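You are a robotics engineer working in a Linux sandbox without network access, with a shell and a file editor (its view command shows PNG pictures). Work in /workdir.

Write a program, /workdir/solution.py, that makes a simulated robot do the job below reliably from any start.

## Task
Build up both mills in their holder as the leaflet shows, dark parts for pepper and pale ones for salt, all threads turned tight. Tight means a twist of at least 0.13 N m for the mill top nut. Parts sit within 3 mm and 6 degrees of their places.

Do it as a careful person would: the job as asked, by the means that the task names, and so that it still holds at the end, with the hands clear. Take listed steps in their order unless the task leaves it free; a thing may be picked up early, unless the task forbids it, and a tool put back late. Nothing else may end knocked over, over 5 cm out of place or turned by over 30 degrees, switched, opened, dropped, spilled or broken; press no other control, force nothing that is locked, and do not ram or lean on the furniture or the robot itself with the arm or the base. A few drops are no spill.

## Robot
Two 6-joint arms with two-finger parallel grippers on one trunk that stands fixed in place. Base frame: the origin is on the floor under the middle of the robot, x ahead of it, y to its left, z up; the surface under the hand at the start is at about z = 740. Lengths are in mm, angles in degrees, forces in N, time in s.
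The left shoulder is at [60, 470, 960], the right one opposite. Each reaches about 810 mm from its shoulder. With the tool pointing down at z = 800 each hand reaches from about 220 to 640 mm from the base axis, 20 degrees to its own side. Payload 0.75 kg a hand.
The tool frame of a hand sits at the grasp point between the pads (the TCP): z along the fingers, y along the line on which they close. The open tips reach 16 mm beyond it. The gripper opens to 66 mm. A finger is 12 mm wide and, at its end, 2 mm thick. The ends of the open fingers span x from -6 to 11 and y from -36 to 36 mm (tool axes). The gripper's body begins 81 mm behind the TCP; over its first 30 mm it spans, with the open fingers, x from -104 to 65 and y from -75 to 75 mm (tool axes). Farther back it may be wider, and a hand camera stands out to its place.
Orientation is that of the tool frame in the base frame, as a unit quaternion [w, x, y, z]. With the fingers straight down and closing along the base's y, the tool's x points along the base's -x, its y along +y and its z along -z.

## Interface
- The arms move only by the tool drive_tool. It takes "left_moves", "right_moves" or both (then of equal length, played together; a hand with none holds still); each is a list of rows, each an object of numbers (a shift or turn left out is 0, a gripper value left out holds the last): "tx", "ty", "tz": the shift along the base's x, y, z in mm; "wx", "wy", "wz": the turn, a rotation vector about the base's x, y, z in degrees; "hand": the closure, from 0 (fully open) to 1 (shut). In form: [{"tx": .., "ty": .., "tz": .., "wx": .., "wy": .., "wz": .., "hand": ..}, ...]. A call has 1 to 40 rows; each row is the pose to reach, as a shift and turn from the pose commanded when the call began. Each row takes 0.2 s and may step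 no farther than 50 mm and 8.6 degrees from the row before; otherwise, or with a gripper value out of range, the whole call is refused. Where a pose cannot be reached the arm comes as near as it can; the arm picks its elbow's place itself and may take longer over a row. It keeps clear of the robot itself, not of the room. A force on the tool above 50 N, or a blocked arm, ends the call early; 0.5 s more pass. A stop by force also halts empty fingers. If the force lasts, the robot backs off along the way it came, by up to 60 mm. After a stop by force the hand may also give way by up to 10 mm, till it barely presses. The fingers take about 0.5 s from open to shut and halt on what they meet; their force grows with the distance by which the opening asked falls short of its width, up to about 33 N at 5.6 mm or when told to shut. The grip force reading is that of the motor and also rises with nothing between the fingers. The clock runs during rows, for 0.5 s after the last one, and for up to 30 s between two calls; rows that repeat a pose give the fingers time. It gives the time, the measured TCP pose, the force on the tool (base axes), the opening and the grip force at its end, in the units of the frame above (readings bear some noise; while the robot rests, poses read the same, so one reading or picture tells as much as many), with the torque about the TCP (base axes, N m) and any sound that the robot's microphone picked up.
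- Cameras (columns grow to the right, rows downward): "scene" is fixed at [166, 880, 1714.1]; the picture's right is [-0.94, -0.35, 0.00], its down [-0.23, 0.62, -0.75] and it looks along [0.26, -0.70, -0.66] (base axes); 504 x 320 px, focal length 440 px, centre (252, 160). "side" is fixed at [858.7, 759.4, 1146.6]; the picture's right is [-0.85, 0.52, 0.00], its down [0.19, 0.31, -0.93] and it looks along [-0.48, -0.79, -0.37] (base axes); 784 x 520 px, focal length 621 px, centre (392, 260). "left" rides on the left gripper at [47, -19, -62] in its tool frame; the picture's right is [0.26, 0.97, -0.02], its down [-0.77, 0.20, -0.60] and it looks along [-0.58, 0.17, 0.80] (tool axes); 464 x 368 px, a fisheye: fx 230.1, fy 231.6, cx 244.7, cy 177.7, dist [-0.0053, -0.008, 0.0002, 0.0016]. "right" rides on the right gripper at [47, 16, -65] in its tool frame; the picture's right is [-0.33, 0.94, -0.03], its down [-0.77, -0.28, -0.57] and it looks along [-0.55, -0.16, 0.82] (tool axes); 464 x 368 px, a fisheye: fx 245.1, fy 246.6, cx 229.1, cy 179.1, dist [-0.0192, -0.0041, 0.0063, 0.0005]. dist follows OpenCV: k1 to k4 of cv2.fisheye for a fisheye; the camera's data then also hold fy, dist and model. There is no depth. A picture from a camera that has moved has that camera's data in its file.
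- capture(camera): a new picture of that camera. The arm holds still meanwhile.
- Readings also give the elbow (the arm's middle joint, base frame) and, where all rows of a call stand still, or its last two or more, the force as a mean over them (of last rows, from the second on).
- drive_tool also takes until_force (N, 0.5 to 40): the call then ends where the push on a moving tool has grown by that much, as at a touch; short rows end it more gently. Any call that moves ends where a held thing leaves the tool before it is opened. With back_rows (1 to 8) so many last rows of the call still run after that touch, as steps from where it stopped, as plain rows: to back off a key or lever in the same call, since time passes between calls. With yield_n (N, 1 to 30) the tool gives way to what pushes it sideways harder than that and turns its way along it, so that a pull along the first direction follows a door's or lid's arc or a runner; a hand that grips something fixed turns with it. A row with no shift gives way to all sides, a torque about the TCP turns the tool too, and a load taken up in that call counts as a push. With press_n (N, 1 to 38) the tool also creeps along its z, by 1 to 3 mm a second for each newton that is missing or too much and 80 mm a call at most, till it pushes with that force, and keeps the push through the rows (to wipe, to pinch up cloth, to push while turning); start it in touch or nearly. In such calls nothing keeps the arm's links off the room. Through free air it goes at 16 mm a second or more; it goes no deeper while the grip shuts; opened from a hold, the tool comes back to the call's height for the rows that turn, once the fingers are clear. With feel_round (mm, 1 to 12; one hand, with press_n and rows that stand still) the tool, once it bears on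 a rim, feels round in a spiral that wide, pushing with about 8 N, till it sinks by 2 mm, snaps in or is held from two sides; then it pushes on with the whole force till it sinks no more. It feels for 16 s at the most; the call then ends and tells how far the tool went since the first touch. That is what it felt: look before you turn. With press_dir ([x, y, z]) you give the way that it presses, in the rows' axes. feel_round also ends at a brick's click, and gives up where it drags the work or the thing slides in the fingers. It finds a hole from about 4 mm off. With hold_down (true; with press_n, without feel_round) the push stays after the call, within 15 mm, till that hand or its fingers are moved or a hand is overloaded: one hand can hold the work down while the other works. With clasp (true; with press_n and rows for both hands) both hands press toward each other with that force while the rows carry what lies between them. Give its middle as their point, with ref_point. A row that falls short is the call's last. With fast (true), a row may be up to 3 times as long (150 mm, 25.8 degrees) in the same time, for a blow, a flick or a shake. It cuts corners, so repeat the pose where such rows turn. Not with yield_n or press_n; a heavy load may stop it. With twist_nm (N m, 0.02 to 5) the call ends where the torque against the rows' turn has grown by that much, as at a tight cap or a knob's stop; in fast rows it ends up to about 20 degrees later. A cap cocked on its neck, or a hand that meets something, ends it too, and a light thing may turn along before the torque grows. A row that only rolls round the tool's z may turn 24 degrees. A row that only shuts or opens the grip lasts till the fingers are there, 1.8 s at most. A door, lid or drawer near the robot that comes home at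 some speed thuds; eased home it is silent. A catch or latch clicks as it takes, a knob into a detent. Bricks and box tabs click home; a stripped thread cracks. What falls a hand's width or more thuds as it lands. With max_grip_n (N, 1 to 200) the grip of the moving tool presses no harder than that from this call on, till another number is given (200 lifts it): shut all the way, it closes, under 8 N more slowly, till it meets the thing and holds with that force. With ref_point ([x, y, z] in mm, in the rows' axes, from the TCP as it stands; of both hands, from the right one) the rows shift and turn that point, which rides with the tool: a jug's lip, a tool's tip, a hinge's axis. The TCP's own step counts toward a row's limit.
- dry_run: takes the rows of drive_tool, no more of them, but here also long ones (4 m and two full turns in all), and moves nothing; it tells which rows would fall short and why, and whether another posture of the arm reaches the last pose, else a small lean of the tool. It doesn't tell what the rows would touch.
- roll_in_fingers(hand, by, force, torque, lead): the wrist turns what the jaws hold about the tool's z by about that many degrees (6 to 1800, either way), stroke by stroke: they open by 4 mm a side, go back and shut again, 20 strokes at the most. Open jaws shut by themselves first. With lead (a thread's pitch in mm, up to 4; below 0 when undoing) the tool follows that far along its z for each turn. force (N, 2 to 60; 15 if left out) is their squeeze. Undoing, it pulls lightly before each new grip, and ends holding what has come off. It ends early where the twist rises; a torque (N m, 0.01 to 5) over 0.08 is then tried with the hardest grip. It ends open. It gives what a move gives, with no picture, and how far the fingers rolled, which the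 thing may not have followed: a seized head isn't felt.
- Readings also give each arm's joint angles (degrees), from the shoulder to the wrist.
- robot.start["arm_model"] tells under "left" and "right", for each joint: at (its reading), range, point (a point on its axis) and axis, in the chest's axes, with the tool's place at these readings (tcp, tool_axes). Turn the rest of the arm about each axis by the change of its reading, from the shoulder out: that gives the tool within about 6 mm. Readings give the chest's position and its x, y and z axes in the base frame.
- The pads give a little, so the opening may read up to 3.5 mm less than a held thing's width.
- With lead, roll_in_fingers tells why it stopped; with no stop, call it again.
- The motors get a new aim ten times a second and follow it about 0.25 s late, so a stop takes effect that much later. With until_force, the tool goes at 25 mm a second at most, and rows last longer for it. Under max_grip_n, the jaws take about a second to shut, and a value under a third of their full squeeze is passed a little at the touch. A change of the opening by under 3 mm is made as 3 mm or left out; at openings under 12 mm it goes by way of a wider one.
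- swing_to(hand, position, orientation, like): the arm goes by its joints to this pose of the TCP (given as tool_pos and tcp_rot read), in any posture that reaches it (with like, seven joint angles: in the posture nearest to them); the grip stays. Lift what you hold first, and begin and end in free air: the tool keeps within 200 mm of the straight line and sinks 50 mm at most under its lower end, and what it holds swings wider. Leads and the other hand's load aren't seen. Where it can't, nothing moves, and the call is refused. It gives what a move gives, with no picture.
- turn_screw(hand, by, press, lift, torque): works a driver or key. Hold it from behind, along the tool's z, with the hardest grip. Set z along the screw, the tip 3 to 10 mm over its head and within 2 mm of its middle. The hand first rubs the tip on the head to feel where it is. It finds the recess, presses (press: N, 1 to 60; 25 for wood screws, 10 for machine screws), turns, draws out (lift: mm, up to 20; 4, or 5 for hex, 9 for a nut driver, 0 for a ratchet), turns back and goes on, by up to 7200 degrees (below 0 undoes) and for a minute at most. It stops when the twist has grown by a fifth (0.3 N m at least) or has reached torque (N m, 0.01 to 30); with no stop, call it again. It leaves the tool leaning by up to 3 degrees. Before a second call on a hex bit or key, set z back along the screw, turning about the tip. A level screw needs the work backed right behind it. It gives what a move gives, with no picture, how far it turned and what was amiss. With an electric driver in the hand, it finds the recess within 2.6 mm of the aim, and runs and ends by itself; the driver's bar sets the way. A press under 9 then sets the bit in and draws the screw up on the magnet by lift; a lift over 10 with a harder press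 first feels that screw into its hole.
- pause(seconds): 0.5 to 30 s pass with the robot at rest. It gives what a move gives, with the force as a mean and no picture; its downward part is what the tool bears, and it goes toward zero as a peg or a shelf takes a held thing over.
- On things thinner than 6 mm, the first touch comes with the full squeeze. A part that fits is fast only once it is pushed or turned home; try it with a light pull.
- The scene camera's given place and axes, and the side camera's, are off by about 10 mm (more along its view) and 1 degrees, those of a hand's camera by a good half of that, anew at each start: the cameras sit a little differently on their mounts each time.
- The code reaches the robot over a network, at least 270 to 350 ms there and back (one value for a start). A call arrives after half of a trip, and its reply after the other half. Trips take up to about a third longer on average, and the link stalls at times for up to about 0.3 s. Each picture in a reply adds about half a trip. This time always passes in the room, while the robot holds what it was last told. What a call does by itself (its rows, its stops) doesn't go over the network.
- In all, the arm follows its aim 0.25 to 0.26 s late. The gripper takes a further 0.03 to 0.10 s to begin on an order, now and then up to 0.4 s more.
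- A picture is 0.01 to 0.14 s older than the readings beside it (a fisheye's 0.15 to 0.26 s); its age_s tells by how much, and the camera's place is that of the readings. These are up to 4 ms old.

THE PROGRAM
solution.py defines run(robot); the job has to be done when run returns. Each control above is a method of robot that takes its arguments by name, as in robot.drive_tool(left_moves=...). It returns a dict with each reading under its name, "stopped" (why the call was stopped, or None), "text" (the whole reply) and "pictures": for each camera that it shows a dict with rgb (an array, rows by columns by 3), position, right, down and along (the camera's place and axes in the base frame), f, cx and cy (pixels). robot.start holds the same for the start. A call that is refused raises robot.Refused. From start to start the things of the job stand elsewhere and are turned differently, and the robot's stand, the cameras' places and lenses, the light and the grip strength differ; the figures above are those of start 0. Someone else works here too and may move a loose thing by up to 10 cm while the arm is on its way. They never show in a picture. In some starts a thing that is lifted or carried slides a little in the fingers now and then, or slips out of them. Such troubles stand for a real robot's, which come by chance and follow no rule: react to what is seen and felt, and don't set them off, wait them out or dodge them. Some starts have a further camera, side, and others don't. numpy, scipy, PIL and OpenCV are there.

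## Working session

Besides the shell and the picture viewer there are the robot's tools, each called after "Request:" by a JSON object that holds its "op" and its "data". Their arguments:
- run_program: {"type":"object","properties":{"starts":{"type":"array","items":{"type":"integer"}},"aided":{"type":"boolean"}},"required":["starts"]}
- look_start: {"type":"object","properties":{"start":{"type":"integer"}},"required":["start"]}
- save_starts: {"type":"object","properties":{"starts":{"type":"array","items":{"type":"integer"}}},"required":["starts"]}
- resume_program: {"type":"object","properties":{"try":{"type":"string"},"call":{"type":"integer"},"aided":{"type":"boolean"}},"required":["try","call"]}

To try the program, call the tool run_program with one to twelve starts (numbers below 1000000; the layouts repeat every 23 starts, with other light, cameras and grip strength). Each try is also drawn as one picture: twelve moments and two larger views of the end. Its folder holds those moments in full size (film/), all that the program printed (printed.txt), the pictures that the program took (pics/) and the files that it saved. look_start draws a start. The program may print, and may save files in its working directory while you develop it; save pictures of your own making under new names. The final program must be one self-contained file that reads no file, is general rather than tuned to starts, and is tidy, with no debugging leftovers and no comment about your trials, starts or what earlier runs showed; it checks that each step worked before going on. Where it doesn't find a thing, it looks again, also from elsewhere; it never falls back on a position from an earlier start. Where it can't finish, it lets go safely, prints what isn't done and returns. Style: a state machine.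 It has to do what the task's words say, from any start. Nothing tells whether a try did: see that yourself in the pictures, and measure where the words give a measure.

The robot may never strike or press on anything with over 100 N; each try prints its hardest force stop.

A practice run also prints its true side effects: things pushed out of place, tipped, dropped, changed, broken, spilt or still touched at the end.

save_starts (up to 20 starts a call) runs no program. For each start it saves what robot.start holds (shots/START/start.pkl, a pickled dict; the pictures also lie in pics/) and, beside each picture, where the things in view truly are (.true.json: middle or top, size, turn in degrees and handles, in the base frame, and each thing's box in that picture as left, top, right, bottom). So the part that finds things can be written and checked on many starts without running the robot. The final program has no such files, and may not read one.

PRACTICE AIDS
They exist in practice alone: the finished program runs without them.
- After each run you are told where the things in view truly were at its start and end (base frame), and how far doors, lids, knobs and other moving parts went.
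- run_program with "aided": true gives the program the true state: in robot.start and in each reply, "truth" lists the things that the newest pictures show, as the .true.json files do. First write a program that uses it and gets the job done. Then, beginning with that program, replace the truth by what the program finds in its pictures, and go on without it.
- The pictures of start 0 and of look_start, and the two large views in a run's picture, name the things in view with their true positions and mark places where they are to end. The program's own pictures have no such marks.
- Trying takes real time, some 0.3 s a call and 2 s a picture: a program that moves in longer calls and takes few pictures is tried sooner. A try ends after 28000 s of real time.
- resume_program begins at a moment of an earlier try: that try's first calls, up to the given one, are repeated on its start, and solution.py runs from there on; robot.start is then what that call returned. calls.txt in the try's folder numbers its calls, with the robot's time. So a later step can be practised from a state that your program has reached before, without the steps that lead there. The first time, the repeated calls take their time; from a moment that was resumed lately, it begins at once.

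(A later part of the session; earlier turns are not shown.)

```bash
cd /workdir; cat src/f_arm.py src/g_plan.py src/i_run.py
```

```text
# -------------------------------------------------------------------- arms

BASE = np.eye(6)[0]  # a turn of the first joint alone


class Trouble(Exception):
    """A step didn't work out; the state machine looks again and retries."""


class Arm:
    """Drives one arm along joint paths and keeps track of what it was last told."""

    def __init__(self, robot, side):
        self.robot, self.side, self.chain = robot, side, Chain(side)
        self.mount = read_mount(robot.start, robot.start["pictures"][side], side)
        # How far each joint comes to rest from its command, after falling and after rising.
        self.friction = np.array([[0.1, 2.0, 1.0, 0.2, 0.2, 0.15], [-0.1, 0.3, 0.15, -0.2, -0.15, -0.15]])
        self.home = self.chain.solve(np.array([280, -370 * self.chain.sign, 1000]), attitude(25 * self.chain.sign, 0))
        self.note(robot.start)
        self.command, self.view = self.q, None
        self.astray = False  # after a stop, the command is known only to a centimetre

    def note(self, reply):
        self.reply = reply
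        self.q = self.chain.inverse(*read_pose(reply, self.side))
        self.gap = reply[self.side + "_finger_gap"]

    @property
    def pose(self):
        return self.chain.pose(self.q)

    def where(self, local):
        point, axes = self.pose
        return point + axes @ local

    def lag(self, q):
        """The friction's lags in a posture; those of the shoulder grow with its load."""
        lever = 306 * np.sin(np.radians(q[1] + Chain.BEND)) + 180 * np.sin(np.radians(q[1] + q[2]))
        return self.friction * [1, (40 + max(lever, 120)) / 410, 1, 1, 1, 1]

    def rise(self, height):
        """Go up to this height by an absolute order, so that the command is known again."""
        point, axes = self.pose
        above = self.chain.within_reach(np.r_[point[:2], max(point[2], height)], axes)
        self.command, self.astray = np.minimum(above, Chain.STOPS - 1), False
        point, axes = self.chain.forward(self.command)
        x, y, z, w = Rotation.from_matrix(axes).as_quat().tolist()
        self.note(self.robot.swing_to(hand=self.side, position=point.tolist(), orientation=[w, x, y, z],
                                      like=np.insert(self.command, 2, 0).tolist()))

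    def drive(self, path, gap=None, **options):
        """Command joint angles and the fingers' gap, row by row; False where a twist that was asked for ends it."""
        plan = list(zip(np.minimum(path, Chain.STOPS), np.broadcast_to(gap, len(path))))
        for first in range(0, len(plan), 20):
            point, axes = self.chain.forward(self.command)
            rows = []
            for q, gap in plan[first:first + 20]:
                to_point, to_axes = self.chain.forward(q)
                shift = np.r_[to_point - point, turn_vector(to_axes @ axes.T)].round(4).tolist()
                rows.append(dict(zip(("tx", "ty", "tz", "wx", "wy", "wz"), shift)))
                if gap is not None:
                    rows[-1]["hand"] = float(np.clip(1 - gap / 66, 0, 1))
            self.note(self.robot.drive_tool(**{self.side + "_moves": rows}, **options))
            stopped = self.reply["stopped"] or "out of reach" in self.reply["text"] and "a pose was out of reach"
            self.command = q
            if stopped:
                self.command, self.astray = self.q, True
                if "torque grew" in stopped:
                    return False
                raise Trouble(stopped)
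        return True

    def follow(self, waypoints, gap=None, step=30, resting=0.0):
        """Pass through joint waypoints, allowing for friction; a resting hand keeps bearing on what is under it."""
        path, last = [self.command], self.q
        for q in waypoints:
            rising = np.clip(0.5 + 2 * (q - last), resting, 1)
            path += self.chain.between(path[-1], q - (self.lag(q) * [1 - rising, rising]).sum(0), step, 7.8)
            last = q
        self.drive(path[1:] + path[-1:], gap)

    def straight(self, point, axes, step=20):
        start = self.pose[0]
        points = np.linspace(start, point, int(norm(point - start) / step) + 3)[1:]
        self.follow([self.chain.within_reach(p, axes, 604) for p in points])

    def haul(self, poses):
        """Drag a load through tool poses.

        The first joint is weak, so it is ordered ahead; where it still trails, the others rock the load loose.
        """
        for point, axes in poses[1:] + poses[-1:]:
            out = 22 * heading(bearing(point - self.chain.shoulder))
            *rocking, q = (self.chain.within_reach(point + way * out, axes, 604) for way in (1, -1, 0))
            self.follow([q + np.clip(0.85 * (self.command - self.q), -3.5, 3.5) * BASE], step=10, resting=0.5)
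            for _ in range(4):
                if abs(q - self.q)[0] > 4.5:
                    self.follow(rocking + [q], step=10, resting=0.5)

    def nudge(self, local, way, steps):
        """Move a point of the tool by the command: rows of a shift (x, y, z) and a turn about the vertical.

        The wrist makes the shifts across the way, so that the shoulder and the elbow needn't reverse.
        """
        point, axes = self.chain.forward(self.command)
        aside, lever = heading(self.chain.sign * self.q[0] + 90), local + Chain.HAND * Z
        across, path = np.cross(way, aside), []
        gain = np.cross(aside, axes @ lever) @ across
        for step in steps:
            swing = step[:3] @ across * gain / max(abs(gain), 100) ** 2
            turned = turn(step[3] * Z + np.degrees(swing) * aside) @ axes
            path.append(self.chain.inverse(point + step[:3] + (axes - turned) @ local, turned))
        return path

    def slack(self, rises):
        """How far the command must go before friction lets the shoulder and the elbow rise, or else fall."""
        falling, rising = self.q - self.command - self.lag(self.q)
        return np.where(rises, np.maximum(rising - 0.1, 0), np.minimum(falling + 0.1, 0)) * [0, 1, 1, 0, 0, 0]

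    def advance(self, local, goal, way, stops, leeway=3.0, free=np.inf):
        """Bring a point of the tool along a line to the goal, correcting at stops so far before it.

        Returns False as soon as something holds it back, or aside, by more than the leeway;
        farther than `free` from the goal, that can only be friction.
        """
        ahead, rose = (goal - self.where(local)) @ way, None
        for number, stop in enumerate(stops):
            error = goal - ahead * way - self.where(local)
            shift = (ahead - stop) * way + error * np.clip(norm(error) / 3, 0.6, 0.9)
            path = self.nudge(local, way, np.linspace(0, np.r_[shift, 0], int(norm(shift) / 6) + 2)[1:])
            rises = self.nudge(local, way, [np.r_[way, 0]])[0] > self.command
            self.drive(path + self.slack(rises) * (rises != rose))
            ahead, rose = stop, rises
            error = goal - stop * way - self.where(local)
            unchecked = number == 0 or stop + error @ way > free
            if max(error @ way, norm(np.cross(error, way)) - 3) > leeway + 3 * unchecked:
                return False
        return True

    def feel_in(self, local, goal, tries=14):
        """Lower a point of the tool to the goal. Where it is held up, jiggle it ever more widely, bearing lightly."""
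        height = ordered = self.where(local)[2]
        stuck = 0
        while stuck < (tries if height > goal[2] + 2.5 else 1) and ordered > goal[2] - 0.5:
            error = goal - self.where(local)
            height = min(height, goal[2] - error[2])
            steps = [np.r_[0.4 * error[:2], height - 2.6 - ordered, 0]]
            if height - ordered > 2:
                stuck += 1
                size = 0.5 + 0.14 * stuck
                steps[:0] = [steps[0] + size * np.r_[heading(a), 2.5 * (-1) ** stuck] for a in range(0, 361, 90)]
            self.drive(self.nudge(local, -Z, steps))
            ordered = height - 2.6

    def bear(self, degrees):
        """Order the shoulder so far beyond where it is, and the elbow to match: the hand presses straight down."""
        elbow = Chain.UPPER * np.sin(np.radians(self.q[1] + Chain.BEND))
        share = 1 - elbow / norm((self.pose[0] - self.chain.shoulder)[:2])
        end = np.r_[self.command[0], self.q[1] + degrees, self.q[2] + degrees * share, self.command[3:]]
        self.drive(np.linspace(self.command, end, 4)[1:])

    def roll(self, by, **options):
        """Turn the last joint alone, about the tool's z, by so much or as far as it goes."""
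        end = np.r_[self.command[:5], np.clip(self.command[5] + self.chain.sign * by, -168, 168)]
        return self.drive(np.linspace(self.command, end, int(abs(end - self.command)[5] / 22) + 2)[1:], **options)

    @property
    def can_roll(self):
        return self.chain.sign * self.command[5] < 167

    @property
    def twist(self):
        return self.reply[self.side + "_moment"][2]

    def fingers(self, gap, steps=1):
        self.drive([self.command] * (steps + 1), np.r_[np.linspace(self.gap, gap, steps + 1)[1:], gap])

    def shut(self, force=200):
        """Close the fingers on something, with no more than this force."""
        self.drive([self.command] * 2, 0, max_grip_n=force)

    def look(self):
        picture = self.robot.capture(camera=self.side)["pictures"][self.side]
        self.view = View(picture, self.chain, self.mount, self.gap)
        return self.view


# ---------------------------------------------------------------- planning

# Boxes round a finger (y from its pad) and round the gripper's body and cameras: x, y and z, from and to.
FINGER_BOXES = np.reshape([(-4, 10, 0, 6, 4, 15.5), (-10, 16, 1, 13, -15, 4),
                           (-17, 22, 3, 20, -35, -15), (-22, 32, 3, 27, -81, -35)], (-1, 3, 2))
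BODY_BOXES = np.reshape([(-35, 40, -80, 80, -115, -78), (-45, 45, -45, 45, -240, -110),
                         (-108, -30, -30, 30, -145, -88), (32, 66, -42, 42, -115, -61)], (-1, 3, 2))
CORNERS = np.array(list(itertools.product((0, 1), repeat=3)))
TIPS, NUT_PINCH, CUP_PINCH = np.array([[3, 0, 15.5], [0.5, 0, 11.5], [2, 0, 8]])
TOWING_GAP = 32

# For each kind of part: the heights at which it may be pinched, with its width there, and the best pitch.
PINCHES = {"shaft": ({42: 5, 58: 5}, 42), "ring": ({9: 33}, 25), "spring": ({17: 11}, 30),
           "body": ({86: 47, 52: 42, 14: 47.6}, 10), "guide": ({11: 16.4, 2.5: 35.6}, 10),
           "head": ({15: 46.8}, 10), "nut": ({10: 23.6}, 0)}
# How high each part's base sits over the floor of the cup's socket.
SEATS = {"shaft": 0, "ring": 7, "spring": 20.6, "body": 7, "guide": 101, "head": 107, "nut": 141.3}


class Grip:
    """A way to hold a part; `part` is that part in the tool frame."""

    def __init__(self, thing, height, pitch=0, spin=0, spare=20):
        self.height, self.pitch = height, pitch
        self.width = PINCHES[thing.kind][0][height] * thing.scale
        self.open = min(66, self.width + spare)
        self.part = Thing(thing.kind, [0, 0, 0], attitude(spin, pitch).T, thing.scale)
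        self.part.middle = [3 if pitch else 0, 0, 12] - self.part.at(height)
        self.part.shade, self.part.buried = thing.shade, -np.inf

    def tool(self, middle, axes):
        """The tool's pose when the part has this one."""
        axes = axes @ self.part.axes.T
        return middle - axes @ self.part.middle, axes


class Room:
    """All that a hand must keep clear of: things, other points, the table, the robot, the leaflet and the wall."""

    def __init__(self, table, things, points, farthest, trim):
        self.table, self.back = table, max(650, farthest + 30)
        self.trim = trim  # how much is taken off the boxes, which are drawn wide
        skins = [thing.world(thing.shape.skin[::1 + len(thing.shape.skin) // 150]) for thing in things]
        self.points = np.concatenate(skins + [points, np.zeros((1, 3))])

    def clearance(self, chain, point, axes, gap, held=None):
        """How far the hand, the forearm and a held part stay from all this."""
        boxes = np.r_[FINGER_BOXES + gap / 2 * Y[:, None], BODY_BOXES]
        corners = boxes[:, np.arange(3), CORNERS]
        x, y, z = np.moveaxis(point + np.stack([corners, corners * [1, -1, 1]], 1) @ axes.T - self.table * Z, -1, 0)
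        free = [8 + z[0].min() * 2, z[1:4].min(), z[4:].min() - 6, (self.back + 0.6 * z - x).min(), 200 + y.min() / 3,
                np.maximum(x - 210, z - 90).min(), np.hypot(x - 40, y).min() - 80]
        wrist = point - chain.HAND * axes[:, 2]
        way = unit(chain.shoulder - wrist)
        free.append(norm(self.points - wrist - np.outer(np.maximum((self.points - wrist) @ way, 0), way)).min() - 45)
        local = (self.points - point) @ axes
        local = local[norm(local + 50 * Z) < 200]
        if held:
            free += [held.distance(local).min(initial=99), held.moved(point, axes).floor - self.table - 20]
        local[:, 1] = abs(local[:, 1])
        excess = abs(local[:, None] - boxes.mean(2)) - np.ptp(boxes, axis=2) / 2
        return min(*free, self.trim + outside(excess).min(initial=99))

    def ease(self, chain, poses, gap):
        """How comfortable the worst of these tool poses is, up to 1; not above 0 where one can't be had."""
        slack = min(chain.slack(chain.solve(*pose)) for pose in poses) / 12
        if slack <= 0:
            return slack
        return min(1, slack, min(self.clearance(chain, *pose, gap) for pose in poses) / 10)

    def route(self, chain, start, end, gap, held, random):
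        """A clear joint path. An empty hand goes high; a part that is held upright stays so."""
        ends = [chain.pose(start), chain.pose(end)]
        tight = [(pose[0], self.clearance(chain, *pose, gap, held) - 2) for pose in ends]
        level = held and all(angle(axes @ held.axis, Z) < 25 for _, axes in ends)
        high = 0 if held or abs(end - start).max() < 15 else self.table + 210
        for size in np.linspace(0, 1, 120):
            stops = [start]
            for point, axes in ends:
                detour = size * (random.normal(0, 50, 3) + random.uniform(0, 300) * Z)
                stops.append(chain.within_reach(np.r_[point[:2], max(point[2], high)] + detour, axes))
            path = [q for a, b in zip(stops, stops[1:] + [end]) for q in chain.between(a, b, 20, 7)]
            poses = [chain.pose(q) for q in path]
            if level:
                poses[:-1] = [(point, turn_onto(axes @ held.axis, Z) @ axes) for point, axes in poses[:-1]]
                path = [chain.solve(*pose) for pose in poses]
            widening = 0.15 * max(0, 1 - 2 * size)
            needs = [min([16] + [free + widening * norm(point - at) for at, free in tight]) for point, _ in poses]
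            if (abs(np.diff([start] + path, axis=0)).max() < 40
                    and all(chain.passes(q, 6 if level else 0) for q in path)
                    and all(self.clearance(chain, *pose, gap, held) > need for pose, need in zip(poses, needs))):
                return path
        raise Trouble("no clear way for the hand")


def spins(thing):
    """The axes of a part, turned all the way round by steps that leave it the same."""
    return [thing.axes @ turn(a * Z) for a in range(0, 360, 60 if thing.kind == "shaft" else 15)]


def ways_to_pick(room, chain, grip, thing):
    """(ease, tool pose) of the ways in which this arm gets this grip."""
    for axes in spins(thing):
        point, axes = grip.tool(thing.middle, axes)
        if abs(axes[2, 1]) < 0.3 and axes[2, 2] < -0.4:
            ease = room.ease(chain, [(point, axes), (point - 40 * axes[:, 2], axes), (point + 20 * Z, axes)], grip.open)
            if ease > 0 and room.clearance(chain, point, axes, grip.width) > 0:
                yield ease, (point, axes)


def ways_to_put(room, chain, grip, seat, entry):
    """(ease, part's axes, drop) of the ways to bring the part down to its seat from `entry` above it."""
    drops = range(6, 70, 12) if entry > 100 and seat.kind in ("ring", "spring") else [0]
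    for axes in spins(seat):
        point, tool = grip.tool(seat.middle, axes)
        above = room.ease(chain, [(point + (entry + 12) * Z, tool)], grip.width)
        for drop in drops if above > 0 else []:
            ease = 2 * room.ease(chain, [(point + drop * Z, tool)], grip.width + 8)
            if ease > 0:
                yield min(above, ease) - drop / 150, axes, drop
                break


def grips(thing, spare=20):
    """The grips to be tried; fingers that come from one end of a part don't pinch it at the other."""
    pitches, turns = [-30, -15, 0, 10, 20, 30, 36, 42] + [48] * (spare < 20), [0]
    if thing.kind == "shaft":
        pitches, turns = range(30, 61, 6), [0, 15, 30, 45]
    if thing.tilt > 40:
        pitches = range(-174, 181, 6)
    return [Grip(thing, height, pitch, spin, spare)
            for height, pitch, spin in itertools.product(PINCHES[thing.kind][0], pitches, turns)
            if (height < 0.65 * thing.shape.height if abs(pitch) > 90 else height > 0.2 * thing.shape.height)]


def best_transfer(room, arms, thing, seat, entry, choices, random):
    """The best (score, arm, grip, tool pose) to take a part so that it can be put on this seat."""
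    heights, pitch = PINCHES[thing.kind]
    best, seats = (-np.inf,), [seat]
    if seat.kind == "shaft":  # how its six-sided foot is turned shows only once it is held
        seats += [Thing("shaft", seat.middle, seat.axes @ turn(a * Z), seat.scale) for a in (-20, -8, 8, 20, 30)]
    liked = [(random.normal(0, 0.03) - abs(grip.pitch - pitch) / 100 - list(heights).index(grip.height) / 5, arm, grip)
             for arm in arms for grip in choices]
    for liking, arm, grip in sorted(liked, key=lambda entry: -entry[0]):
        picks = list(ways_to_pick(room, arm.chain, grip, thing)) if liking + 2 > best[0] else []
        if picks and any(ways_to_put(room, arm.chain, grip, seat, entry)):
            ease, pose = max(picks, key=lambda pick: pick[0] + random.normal(0, 0.03))
            ease += np.mean([max((way[0] for way in ways_to_put(room, arm.chain, grip, seat, entry)), default=0)
                             for seat in seats])
            best = max(best, (liking + ease, arm, grip, pose), key=lambda entry: entry[0])
    return best


def reach_needed(holder, chains, nuts):
    """How far the arms must reach, fingers down, to put each nut on a mill; both also serve both mills, pitched."""
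    cups = [holder.world(cup) for cup in CUPS.values()]
    shoulders = [min((chain.shoulder for chain in chains), key=lambda at: norm(at - nut.middle)) for nut in nuts]
    for_nuts = min(max([0] + [norm((a - b)[:2]) for a, b in zip(shoulders, order)]) for order in (cups, cups[::-1]))
    return max([for_nuts] + [norm((chain.shoulder - cup)[:2]) - 60 for chain in chains for cup in cups])


def slide(holder, shift, spin, bend):
    """A track: the poses of the holder as it is shifted along a curve and turned."""
    return [Thing("holder", holder.middle + t * shift + t * (1 - t) * bend, turn(t * spin * Z) @ holder.axes,
                  holder.scale) for t in np.linspace(0, 1, 11)]


def crowding(track, obstacles, space):
    """How much the holder lacks of this space to the obstacles, and of that to the robot, summed along a track."""
    return sum(max(0, space - holder.distance(obstacles).min(initial=99))
               + 2 * max(0, 205 - holder.world(holder.shape.corners)[:, 0].min()) for holder in track)


def tow_tracks(obstacles, arms, holder, nuts, random):
    """Tracks that take the holder clear of all else to where both arms work with ease, the best first."""
    obstacles = obstacles[(holder.distance(obstacles) > 6) & (abs(obstacles[:, 1] - holder.middle[1]) < 330)]
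    tracks = []
    for _ in range(300):
        shift = np.r_[[random.uniform(250, 330), random.normal(0, 30)] - holder.middle[:2], 0]
        bend, spin = random.normal(0, [50, 70, 0]), random.uniform(-15, 15)
        track = slide(holder, shift, spin, bend)
        reach = max(535, reach_needed(track[-1], [arm.chain for arm in arms], nuts))
        tracks.append((reach + 0.2 * abs(spin) + 0.02 * norm(bend) + crowding(track, obstacles, 14), track))
    return [track for _, track in sorted(tracks, key=lambda entry: entry[0])[:5]]


def track_to(goal, obstacles, holder):
    """The track that takes the holder to this pose, curved as far as the obstacles call for."""
    shift, spin = (goal.middle - holder.middle) * [1, 1, 0], turn_vector(goal.axes @ holder.axes.T)[2]
    bend = min(np.outer(np.linspace(-1.2, 1.2, 25), np.cross(shift, Z)),
               key=lambda bend: crowding(slide(holder, shift, spin, bend), obstacles, 30) + 0.1 * norm(bend))
    return slide(holder, shift, spin, bend)


def riding(room, arm, track, point, axes, gap):
    """(merit, arm, poses) of a tool that starts with this pose and goes along with the holder as far as it can."""
    merit, poses = 0, []
    for holder in track:
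        pose = holder.world(track[0].local(point)), holder.axes @ track[0].axes.T @ axes
        ease = room.ease(arm.chain, [pose], gap)
        if ease < 0.3:
            break
        merit, poses = merit + ease, poses + [pose]
    return merit, arm, poses


def best_ride(rides):
    merit, *ride = max((ride for ride in rides if len(ride[2]) > 1), key=lambda ride: ride[0], default=[0])
    if not merit:
        raise Trouble("no way to slide the holder")
    return ride


def hold_in_cup(room, arms, tracks):
    """An arm and its tool poses for one of the tracks, with the fingertips in an empty cup."""
    rides = []
    for number, track in enumerate(tracks):
        for pitch, askance, arm, cup in itertools.product(range(0, 37, 6), (0, -30, 30), arms, CUPS.values()):
            axes = attitude(bearing(track[0].world(cup) - arm.chain.shoulder) + askance, pitch)
            merit, *ride = riding(room, arm, track, track[0].world(cup) - axes @ TIPS, axes, TOWING_GAP)
            rides.append((merit * (1 - pitch / 300 - abs(askance) / 1000 - number / 50), *ride))
    return best_ride(rides)


def hold_round_cup(room, mills, arms, track):
    """An arm and its tool poses for the track, with the fingers round a cup, and that place on the holder."""
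    rides = []
    for arm, azimuth, pitch, cup in itertools.product(arms, range(-150, 151, 10), (54, 57), CUPS.values()):
        axes = attitude(azimuth, pitch)
        point = track[0].world(cup + 3 * Z) - axes @ CUP_PINCH
        if mills.ease(arm.chain, [(point - back * axes[:, 2], axes) for back in (12, 50)], 76) > 0.3:
            merit, *ride = riding(room, arm, track, point, axes, 66)
            rides.append((merit * norm(track[-1].world(cup) - track[0].world(cup)), *ride, cup + 3 * Z))
    return best_ride(rides)


def run(robot):
    job = Job(robot)
    state = job.start
    while state:
        state = job.step(state)
```

```bash
cd /workdir/tools; cat tw.py; cat dev.py; cat lg; cat py; ls /workdir/runs | tail -10
```

```text
from rp import *
for d in sorted(sum([glob.glob('/workdir/runs/'+g) for g in sys.argv[1:]],[])):
    S=list(items(d+'/states.pkl')); C={c[0]:(c[1],{k:v for k,v in c[3].items() if k!='pictures'},c[2]) for c in items(d+'/calls.pkl')}; o=[]
    def tr(n,name,near): return min([t for t in C[n][1].get('truth') or [] if name in t['name']],key=lambda t:norm(t['centre']-near),default=None)
    for (n,name,b),(m,nx,b2) in zip(S,S[1:]):
        if name not in('regrip','run_down','tighten','check'): continue
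        job=loads(b,None); s=job.arm.side
        if job.part.kind!='nut': continue
        if name in('regrip','check'):
            k=[i for i in range(n+1,m+1) if C[i][0]=='capture']
            if k:
                t,sh,h=[tr(k[0],x,job.part.middle) for x in('nut','grinder shaft','holder')]
                if t and sh: o.append(f"\n  R{job.strokes}(rel {wrap(t['yaw']-sh['yaw'],360):.0f} H{h and int(h['yaw'])})" if job.strokes>4 else f"{wrap(t['yaw']-sh['yaw'],360):.0f}")
            if name=='check' and job.tight and len(o)>1: print(d[-9:],*o); o=[]
        else:
            t=[('H' if name=='tighten' and i==n+16 else '')+str(round(100*C[i][1][s+'_moment'][2])) for i in range(n+2,m+1)]; j2=loads(b2,None)
            dz=j2.arm.pose[0][2]-j2.part.at(10)[2]
            o.append(f'L[{len(t)}]' if name=='run_down' else 'T['+' '.join(t)+f'] g{j2.arm.gap} z{dz:.0f}')


# ======================= development layer (not part of the final program)
import pickle, io, base64, time, traceback
np.set_printoptions(precision=1,suppress=True,linewidth=200)
G=globals()
class P(pickle.Pickler):
    def persistent_id(s,o):
        if type(o).__name__ in('Rec','Replay'): return 'robot'
        if isinstance(o,type) and o.__name__ in('Job','Arm','Chain','Thing','Grip','View','Trouble'): return 'c'+o.__name__
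        if type(o).__name__=='View': return 'views'
        if isinstance(o,list) and o and type(o[0]).__name__=='View': return 'views'
        for k,v in SHAPES.items():
            if o is v: return 's'+k
def dumps(o): b=io.BytesIO(); P(b).dump(o); return b.getvalue()
def loads(b,robot):
    class U(pickle.Unpickler):
        def persistent_load(s,k): return robot if k=='robot' else [] if k=='views' else G[k[1:]] if k[0]=='c' else SHAPES[k[1:]]
    return U(io.BytesIO(b)).load()
def refresh(job,start):
    class R: pass
    R.start=start; new=Job(R)
    for a,b in zip([job]+job.arms,[new]+new.arms):
        for k in list(a.__dict__):
            if hasattr(type(a),k): del a.__dict__[k]
        for k,v in b.__dict__.items(): a.__dict__.setdefault(k,v)
    return job
import builtins
def say(*a): builtins.print(*a,file=open('dev.txt','a'))
def print(*a,**k):
    if "RESUME" in G: say("  >>",*a)
    builtins.print(*a,**k)
class Rec:
    def __init__(s,robot,n): s.r=robot; s.start=robot.start; s.Refused=robot.Refused; s.n=n; s.truth=[]; s.keep('start',{},robot.start)
    def keep(s,name,kw,r):
        r=dict(r)
        if r.get('pictures'): r['pictures']={k:{**p,'rgb':cv2.imencode('.jpg',np.asarray(p['rgb'],np.uint8),[1,96,cv2.IMWRITE_JPEG_SAMPLING_FACTOR,cv2.IMWRITE_JPEG_SAMPLING_FACTOR_444])[1]} for k,p in r['pictures'].items()}; s.truth=r.get('truth') or []
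        pickle.dump((s.n,name,kw,r),open('calls.pkl','ab'))
    def __getattr__(s,name):
        def call(**kw):
            s.n+=1; r=getattr(s.r,name)(**kw); s.keep(name,kw,r)
            if r.get('stopped') or name=='roll_in_fingers': say('   !',s.n,name,{k:v for k,v in kw.items() if 'moves' not in k},r.get('stopped'),'|',r['text'].split('time_s')[0][:300].replace('\n',' '))
            return r
        return call
def true_of(robot,th):
    T=[t for t in robot.truth if (th.kind if th.kind!='shaft' else 'grinder shaft') in t['name']]
    if not T: return ''
    t=min(T,key=lambda t:norm(t['centre']-th.middle)); return f"true-fit {t['centre']-th.middle} tilt {t.get('tilt')}"+(f" dyaw {wrap(t['yaw']-bearing(th.axes[:,0]),60):.0f}" if th.kind in('shaft','holder') else '')
def hook(robot,job):
    adv=Arm.advance; nud=Arm.drive; S={}
    def advance(s,local,goal,way,stops,*a,**k):
        S['t']=(local,goal); S['o']=[]; r=adv(s,local,goal,way,stops,*a,**k); say('   adv',robot.n,r,*S['o']); S.clear(); return r
    def feel(s,local,goal,*a):
        S["t"]=(local,goal); S["o"]=[]; fee(s,local,goal,*a); say("   feel",robot.n,*S["o"]); S.clear()
    fee=Arm.feel_in; Arm.feel_in=feel
    def drive(s,v,*a,**k):
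        r=nud(s,v,*a,**k)
        if S: S['o'].append('(%.1f %.1f %.1f)'%tuple(s.where(S['t'][0])-S['t'][1]))
        return r
    Arm.advance=advance; Arm.drive=drive
    import inspect
    for nm in('tighten','run_down'):
        def tighten(s,tg=getattr(Job,nm)):
            o=[]; rl=Arm.roll
            def roll(a,*x,**k): r=rl(a,*x,**k); o.append(int(round(100*a.twist))); return r
            Arm.roll=roll
            try: return tg(s)
            finally: Arm.roll=rl; say('   twists',*o,'gap',s.arm.gap)
        tighten.__name__=nm; setattr(Job,nm,tighten)
    br=Arm.bear
    def bear(s,d):
        p=s.pose[0]; br(s,d); say('   bear',d,s.pose[0]-p,'F',s.reply[s.side+'_contact_force'][2],'gap',s.gap,[t['yaw'] for t in robot.truth if 'holder' in t['name']])
    Arm.bear=bear
    cg=Job.nut_has_caught
    def caught(s): r=cg(s); say('   caught',r); return r
    Job.nut_has_caught=caught
    for name in('coils','likeness'):
        def w2(th,*a,f=G[name]):
            r=f(th,*a)
            if 'self' in inspect.currentframe().f_back.f_locals: who=inspect.currentframe().f_back.f_code.co_name; who[0]=='<' or say('  ',f.__name__,'%.2f'%r,'tilt %.0f'%th.tilt)
            return r
        G[name]=w2
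    for name in('fit','best_fit'):
        def wrapper(th,views,*a,f=G[name],**k):
            t0=th if isinstance(th,Thing) else th[0]; m=t0.middle.copy(); r=f(th,views,*a,**k); who=inspect.currentframe().f_back
            if 'self' in who.f_locals:
                held=norm(r.middle)<300; w=r.moved(*job.arm.pose) if held else r
                say('   fit',robot.n,who.f_code.co_name,r.kind,r.at(job.grip.height) if held else r.middle,'moved',r.at(job.grip.height)-job.gripped.at(job.grip.height) if held else r.middle-m,'tilt %.1f m %.2f'%(w.tilt,r.margin),true_of(robot,w))
            return r
        G[name]=wrapper
def run(robot):
    robot=Rec(robot,RESUME[0] if RESUME else 0); t0=time.time()
    if RESUME:
        job=loads(base64.b64decode(RESUME[2]),robot); state=getattr(job,RESUME[1])
        for a in job.arms:
            if a.side+'_tool_pos' in robot.start: a.note(robot.start)
    else: job=Job(robot); state=job.start
    if PATCH: pickle.dump((robot.n,state.__name__,dumps(job)),open('states.pkl','ab'))
    hook(robot,job); exec(PATCH,{**G,'job':job,'robot':robot}); count=0; seen={}; last=None
    try:
      while state:
        pickle.dump((robot.n,state.__name__,dumps(job)),open('states.pkl','ab')); name=state.__name__; done=sum(len(s[1:]) for s in job.stacks.values()); count+=1; seen[name]=seen.get(name,0)+1; times=seen[name]
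        say(robot.n,'%.0fs'%(time.time()-t0),name,done,*((job.arm.side,job.mill,job.part.kind,job.part.shade,job.part.middle,'pitch',job.grip.pitch,'h',job.grip.height,'aside'*bool(job.spot)) if name=='pick' else ('gap',job.arm.gap) if name in('aim','put_aside') else ()))
        if name=='choose' and last=='survey': say('   loose',*[f'{p.kind}{(p.shade or "")[:1]}({p.middle[0]:.0f},{p.middle[1]:.0f})'+f'L{p.tilt:.0f}'*int(p.tilt>15)+f':{p.sure:.2f}' for p in job.loose],'holder %.2f'%job.holder.margin)
        last=name
        if eval(STOP): builtins.print('dev stop',name,done); break
        state=job.step(state) if hasattr(job,'step') else state()
    except Exception: say(traceback.format_exc()); print('crash',traceback.format_exc()[-300:])
#!/bin/bash
# lg RUN FROM TO [grep -v pattern]: the log between two call numbers, condensed
/workdir/tools/log.sh $1 | awk -v a=$2 -v b=$3 '/^[0-9]/{n=$1} n>=a&&n<=b' | awk '/measure_held|fit [0-9]+ (pick|check)/{k=$2 $3; if(k==last) next; last=k} {print}' | sed -E 's/^([0-9]+) [0-9]+s /\1 /; s/true-fit/tf/; s/moved/mv/; s/measure_//; s/ fit //; s/; the commanded pose.*//; s/drive_tool //' | grep -vE "${4:-^$}" | cut -c1-230
#!/bin/bash
# runs a script from stdin with the replay tools loaded; a stale picture is removed first
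rm -f /workdir/view/a.png; cd /workdir/tools; (echo "from rp import *"; cat) | OMP_NUM_THREADS=1 OPENBLAS_NUM_THREADS=1 python3 - "$@"
052_start6
052_start8
053_start105
053_start106
053_start19
053_start22
053_start23
053_start27
053_start31
053_start44
```

```bash
cd /workdir/tools; cat log.sh; ./log.sh 053_start27 | grep -nE "^[0-9]+ " | awk '{print $1,$3,$4}' | sed 's/^[0-9]*://' | tail -75 | tr '\n' ';'
```

```text
#!/bin/bash
# log.sh [run pattern]: the development log of the last matching run, condensed
cat $(ls -d /workdir/runs/*$1 | tail -1)/dev.txt | tr -s ' ' | sed 's/\[ /[/g; s/ \]/]/g' | cut -c1-330
730 thread 12;749 regrip 12;757 screw 12;759 regrip 12;767 screw 12;769 regrip 12;777 screw 12;779 regrip 12;792 screw 12;794 regrip 12;802 tighten 12;807 run_down 12;845 regrip 12;853 tighten 12;858 run_down 12;876 regrip 12;884 tighten 12;909 check 12;914 choose 13;914 fetch 13;946 choose 13;946 rearrange 13;946 pick 13;957 lift 13;959 put_aside 13;969 choose 13;969 pick 13;980 lift 13;982 aim 13;987 thread 13;1006 regrip 13;1014 screw 13;1016 regrip 13;1024 screw 13;1026 regrip 13;1034 screw 13;1036 regrip 13;1044 screw 13;1046 regrip 13;1059 tighten 13;1065 run_down 13;1102 regrip 13;1110 tighten 13;1115 run_down 13;1153 regrip 13;1161 tighten 13;1184 check 13;1189 recover 14;1189 start 14;1193 survey 14;1255 recover 14;1255 start 14;1259 survey 14;1321 choose 14;1321 put_back 14;1329 recover 14;1331 start 14;1335 survey 14;1397 recover 14;1397 start 14;1401 survey 14;1463 choose 14;1463 put_back 14;1471 recover 14;1473 start 14;1477 survey 14;1539 choose 14;1539 put_back 14;1547 recover 14;1549 start 14;1555 survey 14;1617 choose 14;1617 put_back 14;1624 recover 14;1626 start 14;
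```

```bash
cd /workdir; cat src/e_find.py
```

```text
# ---------------------------------------------------------- finding things

class EdgeVolume:
    """The views' edges averaged on a stack of levels: only at its true height does an edge stay sharp."""
    PITCH, RISE, LEVELS = 1.5, 3.0, 44

    def __init__(self, views, table):
        self.table, self.points = table, floor_grid(table, self.PITCH)
        rows, columns = self.points.shape[:2]
        maps = [self.flat_edges(view) for view in views]
        self.edges = np.zeros((self.LEVELS, 3, rows, columns), np.int8)
        for level in range(self.LEVELS):
            total = np.zeros((rows, columns, 4), np.int16)
            for view, layers in zip(views, maps):
                k = 1 - level * self.RISE / (view.eye[2] - table)
                x, y, _ = (view.eye - self.points[0, 0]) / self.PITCH - k * (len(layers) // 2)
                if k > 0.3:
                    total += cv2.warpAffine(layers, np.array([[k, 0, y], [0, k, x]]), (columns, rows))
            self.edges[level] = np.moveaxis(total[..., :3] / (total[..., 3:] + 1000) * 127, -1, 0).round()

    def flat_edges(self, view):
        """A view laid flat on the table, in thousandths: its edges' directions, its upright edges and its weight."""
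        high = view.eye[2] - self.table
        size = (2 * int(1.4 * high / self.PITCH) + 1,) * 2
        rays = np.dstack([*np.indices(size) - size[0] // 2, np.full(size, -high / self.PITCH)])
        uv = view.project(view.eye + rays)
        flat = sample(view.tones, uv)
        slope = cv2.Scharr(flat, -1, 0, 1, scale=1 / 32) + 1j * cv2.Scharr(flat, -1, 1, 0, scale=1 / 32)
        edge = -(slope ** 2).mean(2) / ((abs(slope) ** 2).mean(2) + 25)
        upright = (edge * np.exp(-2j * np.radians(bearing(rays)))).real
        weight = sample(view.clear, uv) * np.clip(-5 * unit(rays)[..., 2] - 2.9, 0, 1)
        return np.int16(np.dstack([edge.real, edge.imag, upright, np.ones(size)]) * weight[..., None] * 1000)

    def peaks(self, score, most):
        peak = score == cv2.dilate(score, np.ones((13, 13)))
        return np.argwhere(peak)[np.argsort(-score[peak])[:most]]

    def rods(self, most):
        upright = cv2.GaussianBlur(np.sort(self.edges[12:, 2], 0)[:20].mean(0), (0, 0), 1.2)
        return [self.points[i, j] for i, j in self.peaks(upright, most)]

    def search(self, shape, scale, poses, most):
        """The likeliest (middle, axes) of a shape that may lie in any of these (height, axes)."""
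        rows, columns = self.points.shape[:2]
        best, which = np.zeros((rows, columns), np.float32), np.zeros((rows, columns), int)
        eyes, spacing = 300 * Z + 110 * heading(np.array([0, 120, 240])), min(4 + shape.radius / 2, 30)
        for number, (height, axes) in enumerate(poses):
            points, tangents = np.concatenate([shape.contour(eye @ axes, spacing) for eye in eyes], 1) @ axes.T
            cells = np.round((scale * points + height * Z) / [self.PITCH, self.PITCH, self.RISE]).astype(int)
            score = np.zeros_like(best)
            for (i, j, level), way in zip(cells, (tangents[:, 0] + 1j * tangents[:, 1]) ** 2 / len(cells)):
                cos, sin = self.edges[np.clip(level, 0, self.LEVELS - 1), :2,
                                      max(i, 0):rows + min(i, 0), max(j, 0):columns + min(j, 0)]
                score[max(-i, 0):rows - max(i, 0), max(-j, 0):columns - max(j, 0)] += cv2.addWeighted(
                    cos, way.real, sin, way.imag, 0, dtype=cv2.CV_32F)
            which[score > best] = number
            best = np.maximum(best, score)
        found = [(self.points[i, j], *poses[which[i, j]]) for i, j in self.peaks(best, most)]
        return [(point + height * Z, axes) for point, height, axes in found]


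def nearest_views(views, point, most=8):
    return sorted((view for view in views if view.sees(point, 480)), key=lambda view: norm(view.eye - point))[:most]


def find_holder(volume, views, before, parts):
    """The holder with these parts in it, from a pair of its cups or from where it was; it gives the size of all."""
    cups = [middle for middle, _ in volume.search(CUP, 1.01, [(21.5, np.eye(3))], 8)]
    guesses, found = [copy.copy(before)] if before else [], []
    for pepper, salt in itertools.permutations(cups, 2):
        scale, axes = norm(salt - pepper) / 104.6, turn(bearing(salt - pepper) * Z)
        if 0.9 < scale < 1.12 and (not parts or axes[:, 0] @ before.axes[:, 0] > 0):
            middle = (pepper + salt) / 2 - axes @ [0, 5.5, 21.5]
            guesses.append(Thing("holder", middle, axes, before.scale if before else scale))
    for holder in guesses:
        near = nearest_views(views, holder.middle, 14)
        others = [part.moved(holder.world(before.local(part.middle)) - part.middle, np.eye(3)) for part in parts]
        if near:
            found.append(fit(holder, near, 3, 0, stretch=0 if before else 0.02, spin=2, others=others))
    return max((holder for holder in found if holder.margin > 0.13), key=lambda holder: holder.margin, default=None)


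def still_stands(stack, views):
    """Whether the views of either hand show one of a mill's tall parts, if it has any."""
    margins = []
    for chain in {view.chain for view in views}:
        near = nearest_views([view for view in views if view.chain is chain], stack[0].middle + 70 * Z)
        margins += [fit(copy.copy(part), near, 2, 2, others=[other for other in stack if other is not part]).margin
                    for part in stack if near and part.kind in ("shaft", "body", "head")]
    return max(margins, default=1) > 0.075


# The edge margin that a well seen part of each kind has.
TYPICAL = {"shaft": 0.28, "ring": 0.33, "spring": 0.22, "body": 0.24, "guide": 0.3, "head": 0.42, "nut": 0.33}


def glitter(spring, views):
    """How much busier the pictures are along a spring than beside it; its outline alone is faint."""
    scores = []
    for view in views:
        aside = np.outer([-3, 0, 3, -13, -11, 11, 13], unit(np.cross(spring.axis, spring.middle - view.eye)))
        points = np.linspace(spring.at(3), spring.at(25), 12)[:, None] + aside
        uv = view.project(points)
        across, _ = view.edge_strength(uv, unit(uv[:, 2:3] - uv[:, :1])[..., ::-1] * [1, -1])
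        busy = across ** 2 / (across ** 2 + 25) * view.sees(points)
        scores.append(busy[:, :3].mean() - busy[:, 3:].mean())
    return np.mean(scores)


def coils(spring, views):
    """How plainly the stripes of a spring's coils show in close views from the side, up to about 1."""
    heights, scores = np.linspace(-8, 12, 60)[:, None], []
    for view in views:
        front = 5.2 * heading(bearing(spring.local(view.eye)) + np.arange(-50, 51, 20))
        uv = view.project(spring.world(front[:, None] + heights * Z))
        tones = np.diff(sample(view.tones.mean(2), uv)) * np.hanning(59)
        scores.append((abs(tones @ np.exp(2j * np.pi * heights[1:] / 3.1)) ** 2).sum() / (tones ** 2 + 0.3).sum() / 20)
    return np.mean(scores)


def cone_margin(shaft, views):
    """How well a shaft's cone shows; any long straight edge would pass for the rod of one that lies."""
    return fit(Thing("cone", shaft.at(10.3), shaft.axes, shaft.scale), views, (1, 1, 3), 0, blurs=(3, 1.5, 0.8)).margin


def collar_margin(nut, views):
    """How well a nut's collar shows; the rest of a lying nut looks much the same either way round."""
    collar = Thing("collar", nut.at(1.6), nut.axes @ turn(180 * X), nut.scale)
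    collar.buried = 0.5
    return fit(collar, views, 0.5, 0, blurs=(1.5, 0.8), others=[nut]).margin


def bore(nut, views):
    """Above 0 as far as a nut's bore is darker than its collar in the views that face it."""
    points = np.r_[[nut.at(0)], nut.at(0) + 5 * heading(np.arange(0, 360, 45)) @ nut.axes.T]
    lights = [view.colours(view.project(points))[:, 0] for view in views if angle(nut.middle - view.eye, nut.axis) < 55]
    return sum(np.clip(np.percentile(light[1:], 25) - light[0] - 0.2, -0.2, 0.8) for light in lights) / len(views)


def standout(thing, views):
    """How unlike all the colours round it a thing is, from 0 to 1; a piece of a longer edge or line isn't."""
    skin, scores = thing.world(thing.shape.skin) - thing.middle, []
    for view in views:
        out = heading(np.arange(0, 360, 7.5)) @ turn_onto(Z, view.eye - thing.middle).T
        ring = skin[(skin @ out.T).argmax(0)] + 4 * out
        ring = np.linspace(ring, np.roll(ring, 1, 0), 4, endpoint=False).reshape(-1, 3)
        inner, outer = (sample(view.tones, view.project(thing.middle + points))
                        for points in (0.7 * skin[::1 + len(skin) // 80], ring))
        unlike = norm(inner[:, None] - outer).min(1)
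        scores.append((unlike / (unlike + 8)).mean())
    return np.mean(scores)


def likeness(thing, views, table):
    """How much a fitted part looks like one of its kind that rests on the table or on a board, about 1 at best."""
    like = thing.margin / TYPICAL[thing.kind]
    if thing.kind == "shaft":
        like = min(like, cone_margin(thing, views) / 0.3) if thing.tilt > 40 else like
    elif thing.kind == "spring":
        like = (standout(thing, views) - 0.15) * np.clip(0.65 + 2.6 * glitter(thing, views), 0, 2.2)
    elif thing.kind == "nut":
        like *= 1 + 1.5 * collar_margin(thing, views) if 60 < thing.tilt < 120 else 1
        like = like * np.clip((standout(thing, views) - 0.25) / 0.35, 0, 1.3) + bore(thing, views)
    else:
        like *= min(1, standout(thing, views) / 0.4)
    afloat = max(0, abs(thing.floor - table - 4) - (12 if 40 < thing.tilt < 150 else 7))
    return like - 0.1 * afloat - thing.tilt / 750


def judge(thing, views, table):
    """How sure a part from the survey is, by its likeness, its colour and its place; it also gets its shade."""
    light, warm, green = thing.colour(views)
    if thing.kind in SHADED:
        thing.shade = "salt" if light > {"ring": -0.06, "head": -0.38}.get(thing.kind, -0.3) else "pepper"
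    sure = likeness(thing, views, table) * min(1, 0.4 + 0.15 * len(views))
    if warm + green < -0.22 if thing.kind == "guide" else warm + green > -0.04 and thing.kind not in ("body", "head"):
        sure *= 0.4
    if thing.kind == "shaft":
        longer = thing.moved(45 * thing.axis, np.eye(3))
        longer.buried = 112
        sure -= 2 * max(0, fit(longer, views, 0, 0, blurs=(0.6,)).margin)
    return sure - 0.004 * max(0, *abs(thing.middle[:2]) - [720, 520])


def ways_to_lie(kind):
    """The axes that a part may have when it has fallen over."""
    tilts = {"shaft": [94], "ring": [20, 90], "spring": [90], "body": [72, 90, 108],
             "guide": [20, 128], "head": [20, 90, 165], "nut": [40, 85]}
    bearings = np.arange(0, 360, min(30, 500 / SHAPES[kind].height))
    ways = [turn(tilt * heading(a)) for tilt in tilts[kind] for a in bearings]
    return ways + [turn(180 * X)] * (kind != "spring")


def guesses_at(volume, kind, scale, fallen):
    """Guesses at parts of one kind, standing or else lying any way."""
    shape, ways = SHAPES[kind], ways_to_lie(kind) if fallen else [np.eye(3)]
    if kind == "shaft" and not fallen:
        guesses = [(foot + (base + 75.5) * scale * Z, ways[0]) for foot in volume.rods(12) for base in (0, 7.7)]
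    else:
        poses = [(scale * shape.depth(axes[:, 2]) + base, axes) for axes in ways for base in (0, 4, 8)]
        guesses = volume.search(shape, scale, poses, 150 if kind in SMALL else 16)
    if fallen and kind != "spring":
        guesses = [(middle, axes @ turn(a * X)) for middle, axes in guesses for a in (0, 180)]
    return [Thing(kind, middle, axes, scale) for middle, axes in guesses]


def weigh(guesses, views, table):
    """These guesses, fitted to the nearest views and judged."""
    for guess in guesses:
        near = nearest_views(views, guess.middle)
        if len(near) > 1:
            tilt = 12 if guess.tilt > 10 or guess.kind in SQUAT else 3
            thing = Thing(guess.kind, guess.middle, guess.axes, guess.scale)
            thing = fit(thing, near, 4, tilt, blurs=(3, 2, 1.4, 1, 0.6))
            if thing.tilt < min(20, 140 / thing.shape.radius):
                thing = fit(Thing(thing.kind, thing.middle, np.eye(3), thing.scale), near, 2, 0, blurs=(1, 0.6))
            thing.sure = judge(thing, near, table)
            yield thing


def overlap(a, b):
    return min(a.distance(b.world(b.shape.skin)).min(), a.distance(b.middle), norm(a.middle - b.middle) - 19) < -4


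def find_parts(volume, views, wanted, known, barred, before, decoys, least):
    """The wanted parts (kind, shade), so sure at least, that are seen away from the known things and barred points.

    Where parts were before is tried first. A part counts less at a decoy (kind, place), and so does a small one,
    whose outline also fits into large parts.
    """
    def possible(thing, others):
        allowed = thing.kind == "body" or norm((barred - thing.middle) * [1, 1, 0.5]).min() > 15
        return allowed and all(other.distance(thing.middle) > 3 for other in others)

    def rank(thing):
        doubts = sum(kind == thing.kind and norm(place - thing.middle) < 15 for kind, place in decoys)
        return 0.3 * doubts - thing.sure * (0.55 if thing.kind in SMALL else 1)

    pool, doubtful, found = list(weigh(before, views, volume.table)), wanted, []
    for fallen, small in itertools.product((False, True), repeat=2):
        taken = known + [part for part in found if small and part.kind not in SMALL]
        for kind in {kind for kind, _ in doubtful if small == (kind in SMALL)}:
            guesses = [guess for guess in guesses_at(volume, kind, known[0].scale, fallen) if possible(guess, taken)]
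            pool += weigh(guesses[:24], views, volume.table)
        found, missing, doubtful = [], list(wanted), list(wanted)
        for thing in sorted(pool, key=rank):
            name = thing.kind, thing.shade
            if (thing.sure > least and name in missing and possible(thing, [])
                    and not any(overlap(other, thing) for other in known + found)):
                found.append(thing)
                missing.remove(name)
                if thing.sure > 0.6:
                    doubtful.remove(name)
    return found


def find_boards(volume, views, scale):
    """Points of the two parts boards, the middles of their sockets' rims, and points of those sockets and the pegs."""
    boards, poses = [], [(0, turn(a * Z)) for a in np.arange(-45, 45, 1.5)]
    for middle, axes in volume.search(SHAPES["board"], scale, poses, 8):
        if len(boards) < 2 and all(norm(middle - board.middle) > 200 for board in boards):
            boards.append(fit(Thing("board", middle, axes, scale), views, 3, 0, spin=2))
    grid = np.array(list(itertools.product(range(-110, 111, 10), range(-110, 111, 10), [6])))
    sockets, fittings = [], []
    for board, side in zip(sorted(boards, key=lambda board: board.middle[1]), (1, -1)):
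        sockets.append(board.world(np.array([74.5, 66.3 * side, 22])))
        fittings += [sockets[-1] + radius * heading(np.arange(0, 360, 15)) for radius in (6, 16.5)]
        fittings.append(board.world(np.array([(-5, 76 * side, z) for z in (10, 14, 18)])))
    return np.concatenate([board.world(grid) for board in boards]), sockets, np.concatenate(fittings)


def find_surroundings(views, table):
    """Points on the leaflet, a rectangle less warm in colour than the wood, and over the red stand with its posts."""
    points = floor_grid(table, 8)
    seen = np.ma.array([view.colours(view.project(points)) for view in views],
                       mask=[np.dstack([~view.sees(points, 480)] * 3) for view in views])
    _, warm, green = np.moveaxis(np.ma.median(seen, 0).filled(0), -1, 0)

    def beyond(middle, yaw):
        return outside(abs((points - middle) @ turn(yaw * Z))[..., :2] - [70, 216])

    behind, guesses = (points[..., 0] > 700) & (abs(points[..., 1]) < 300), []
    for yaw in range(-16, 17, 2):
        outer, inner = (abs(beyond(points[30, 36], yaw)[:61, :73] - side) < 12 for side in (12, -12))
        border = outer / outer.sum() - inner / inner.sum()
        contrast = cv2.filter2D(warm, -1, border, borderType=cv2.BORDER_REPLICATE) * behind
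        guesses.append((contrast.max(), yaw, points.reshape(-1, 3)[contrast.argmax()]))
    _, yaw, middle = max(guesses)
    red = warm / 2 - green
    stand = points[::2, ::2][cv2.erode(np.uint8(red > np.median(red) + 0.25), np.ones((5, 5)))[::2, ::2] > 0]
    return (points[beyond(middle, yaw) < -12] + 12 * Z,
            np.concatenate([stand + height * Z for height in range(20, 240, 40)]))


def best_fit(guesses, views, *spread, **options):
    return max((fit(copy.copy(guess), views, *spread, **options) for guess in guesses), key=lambda thing: thing.margin)
```

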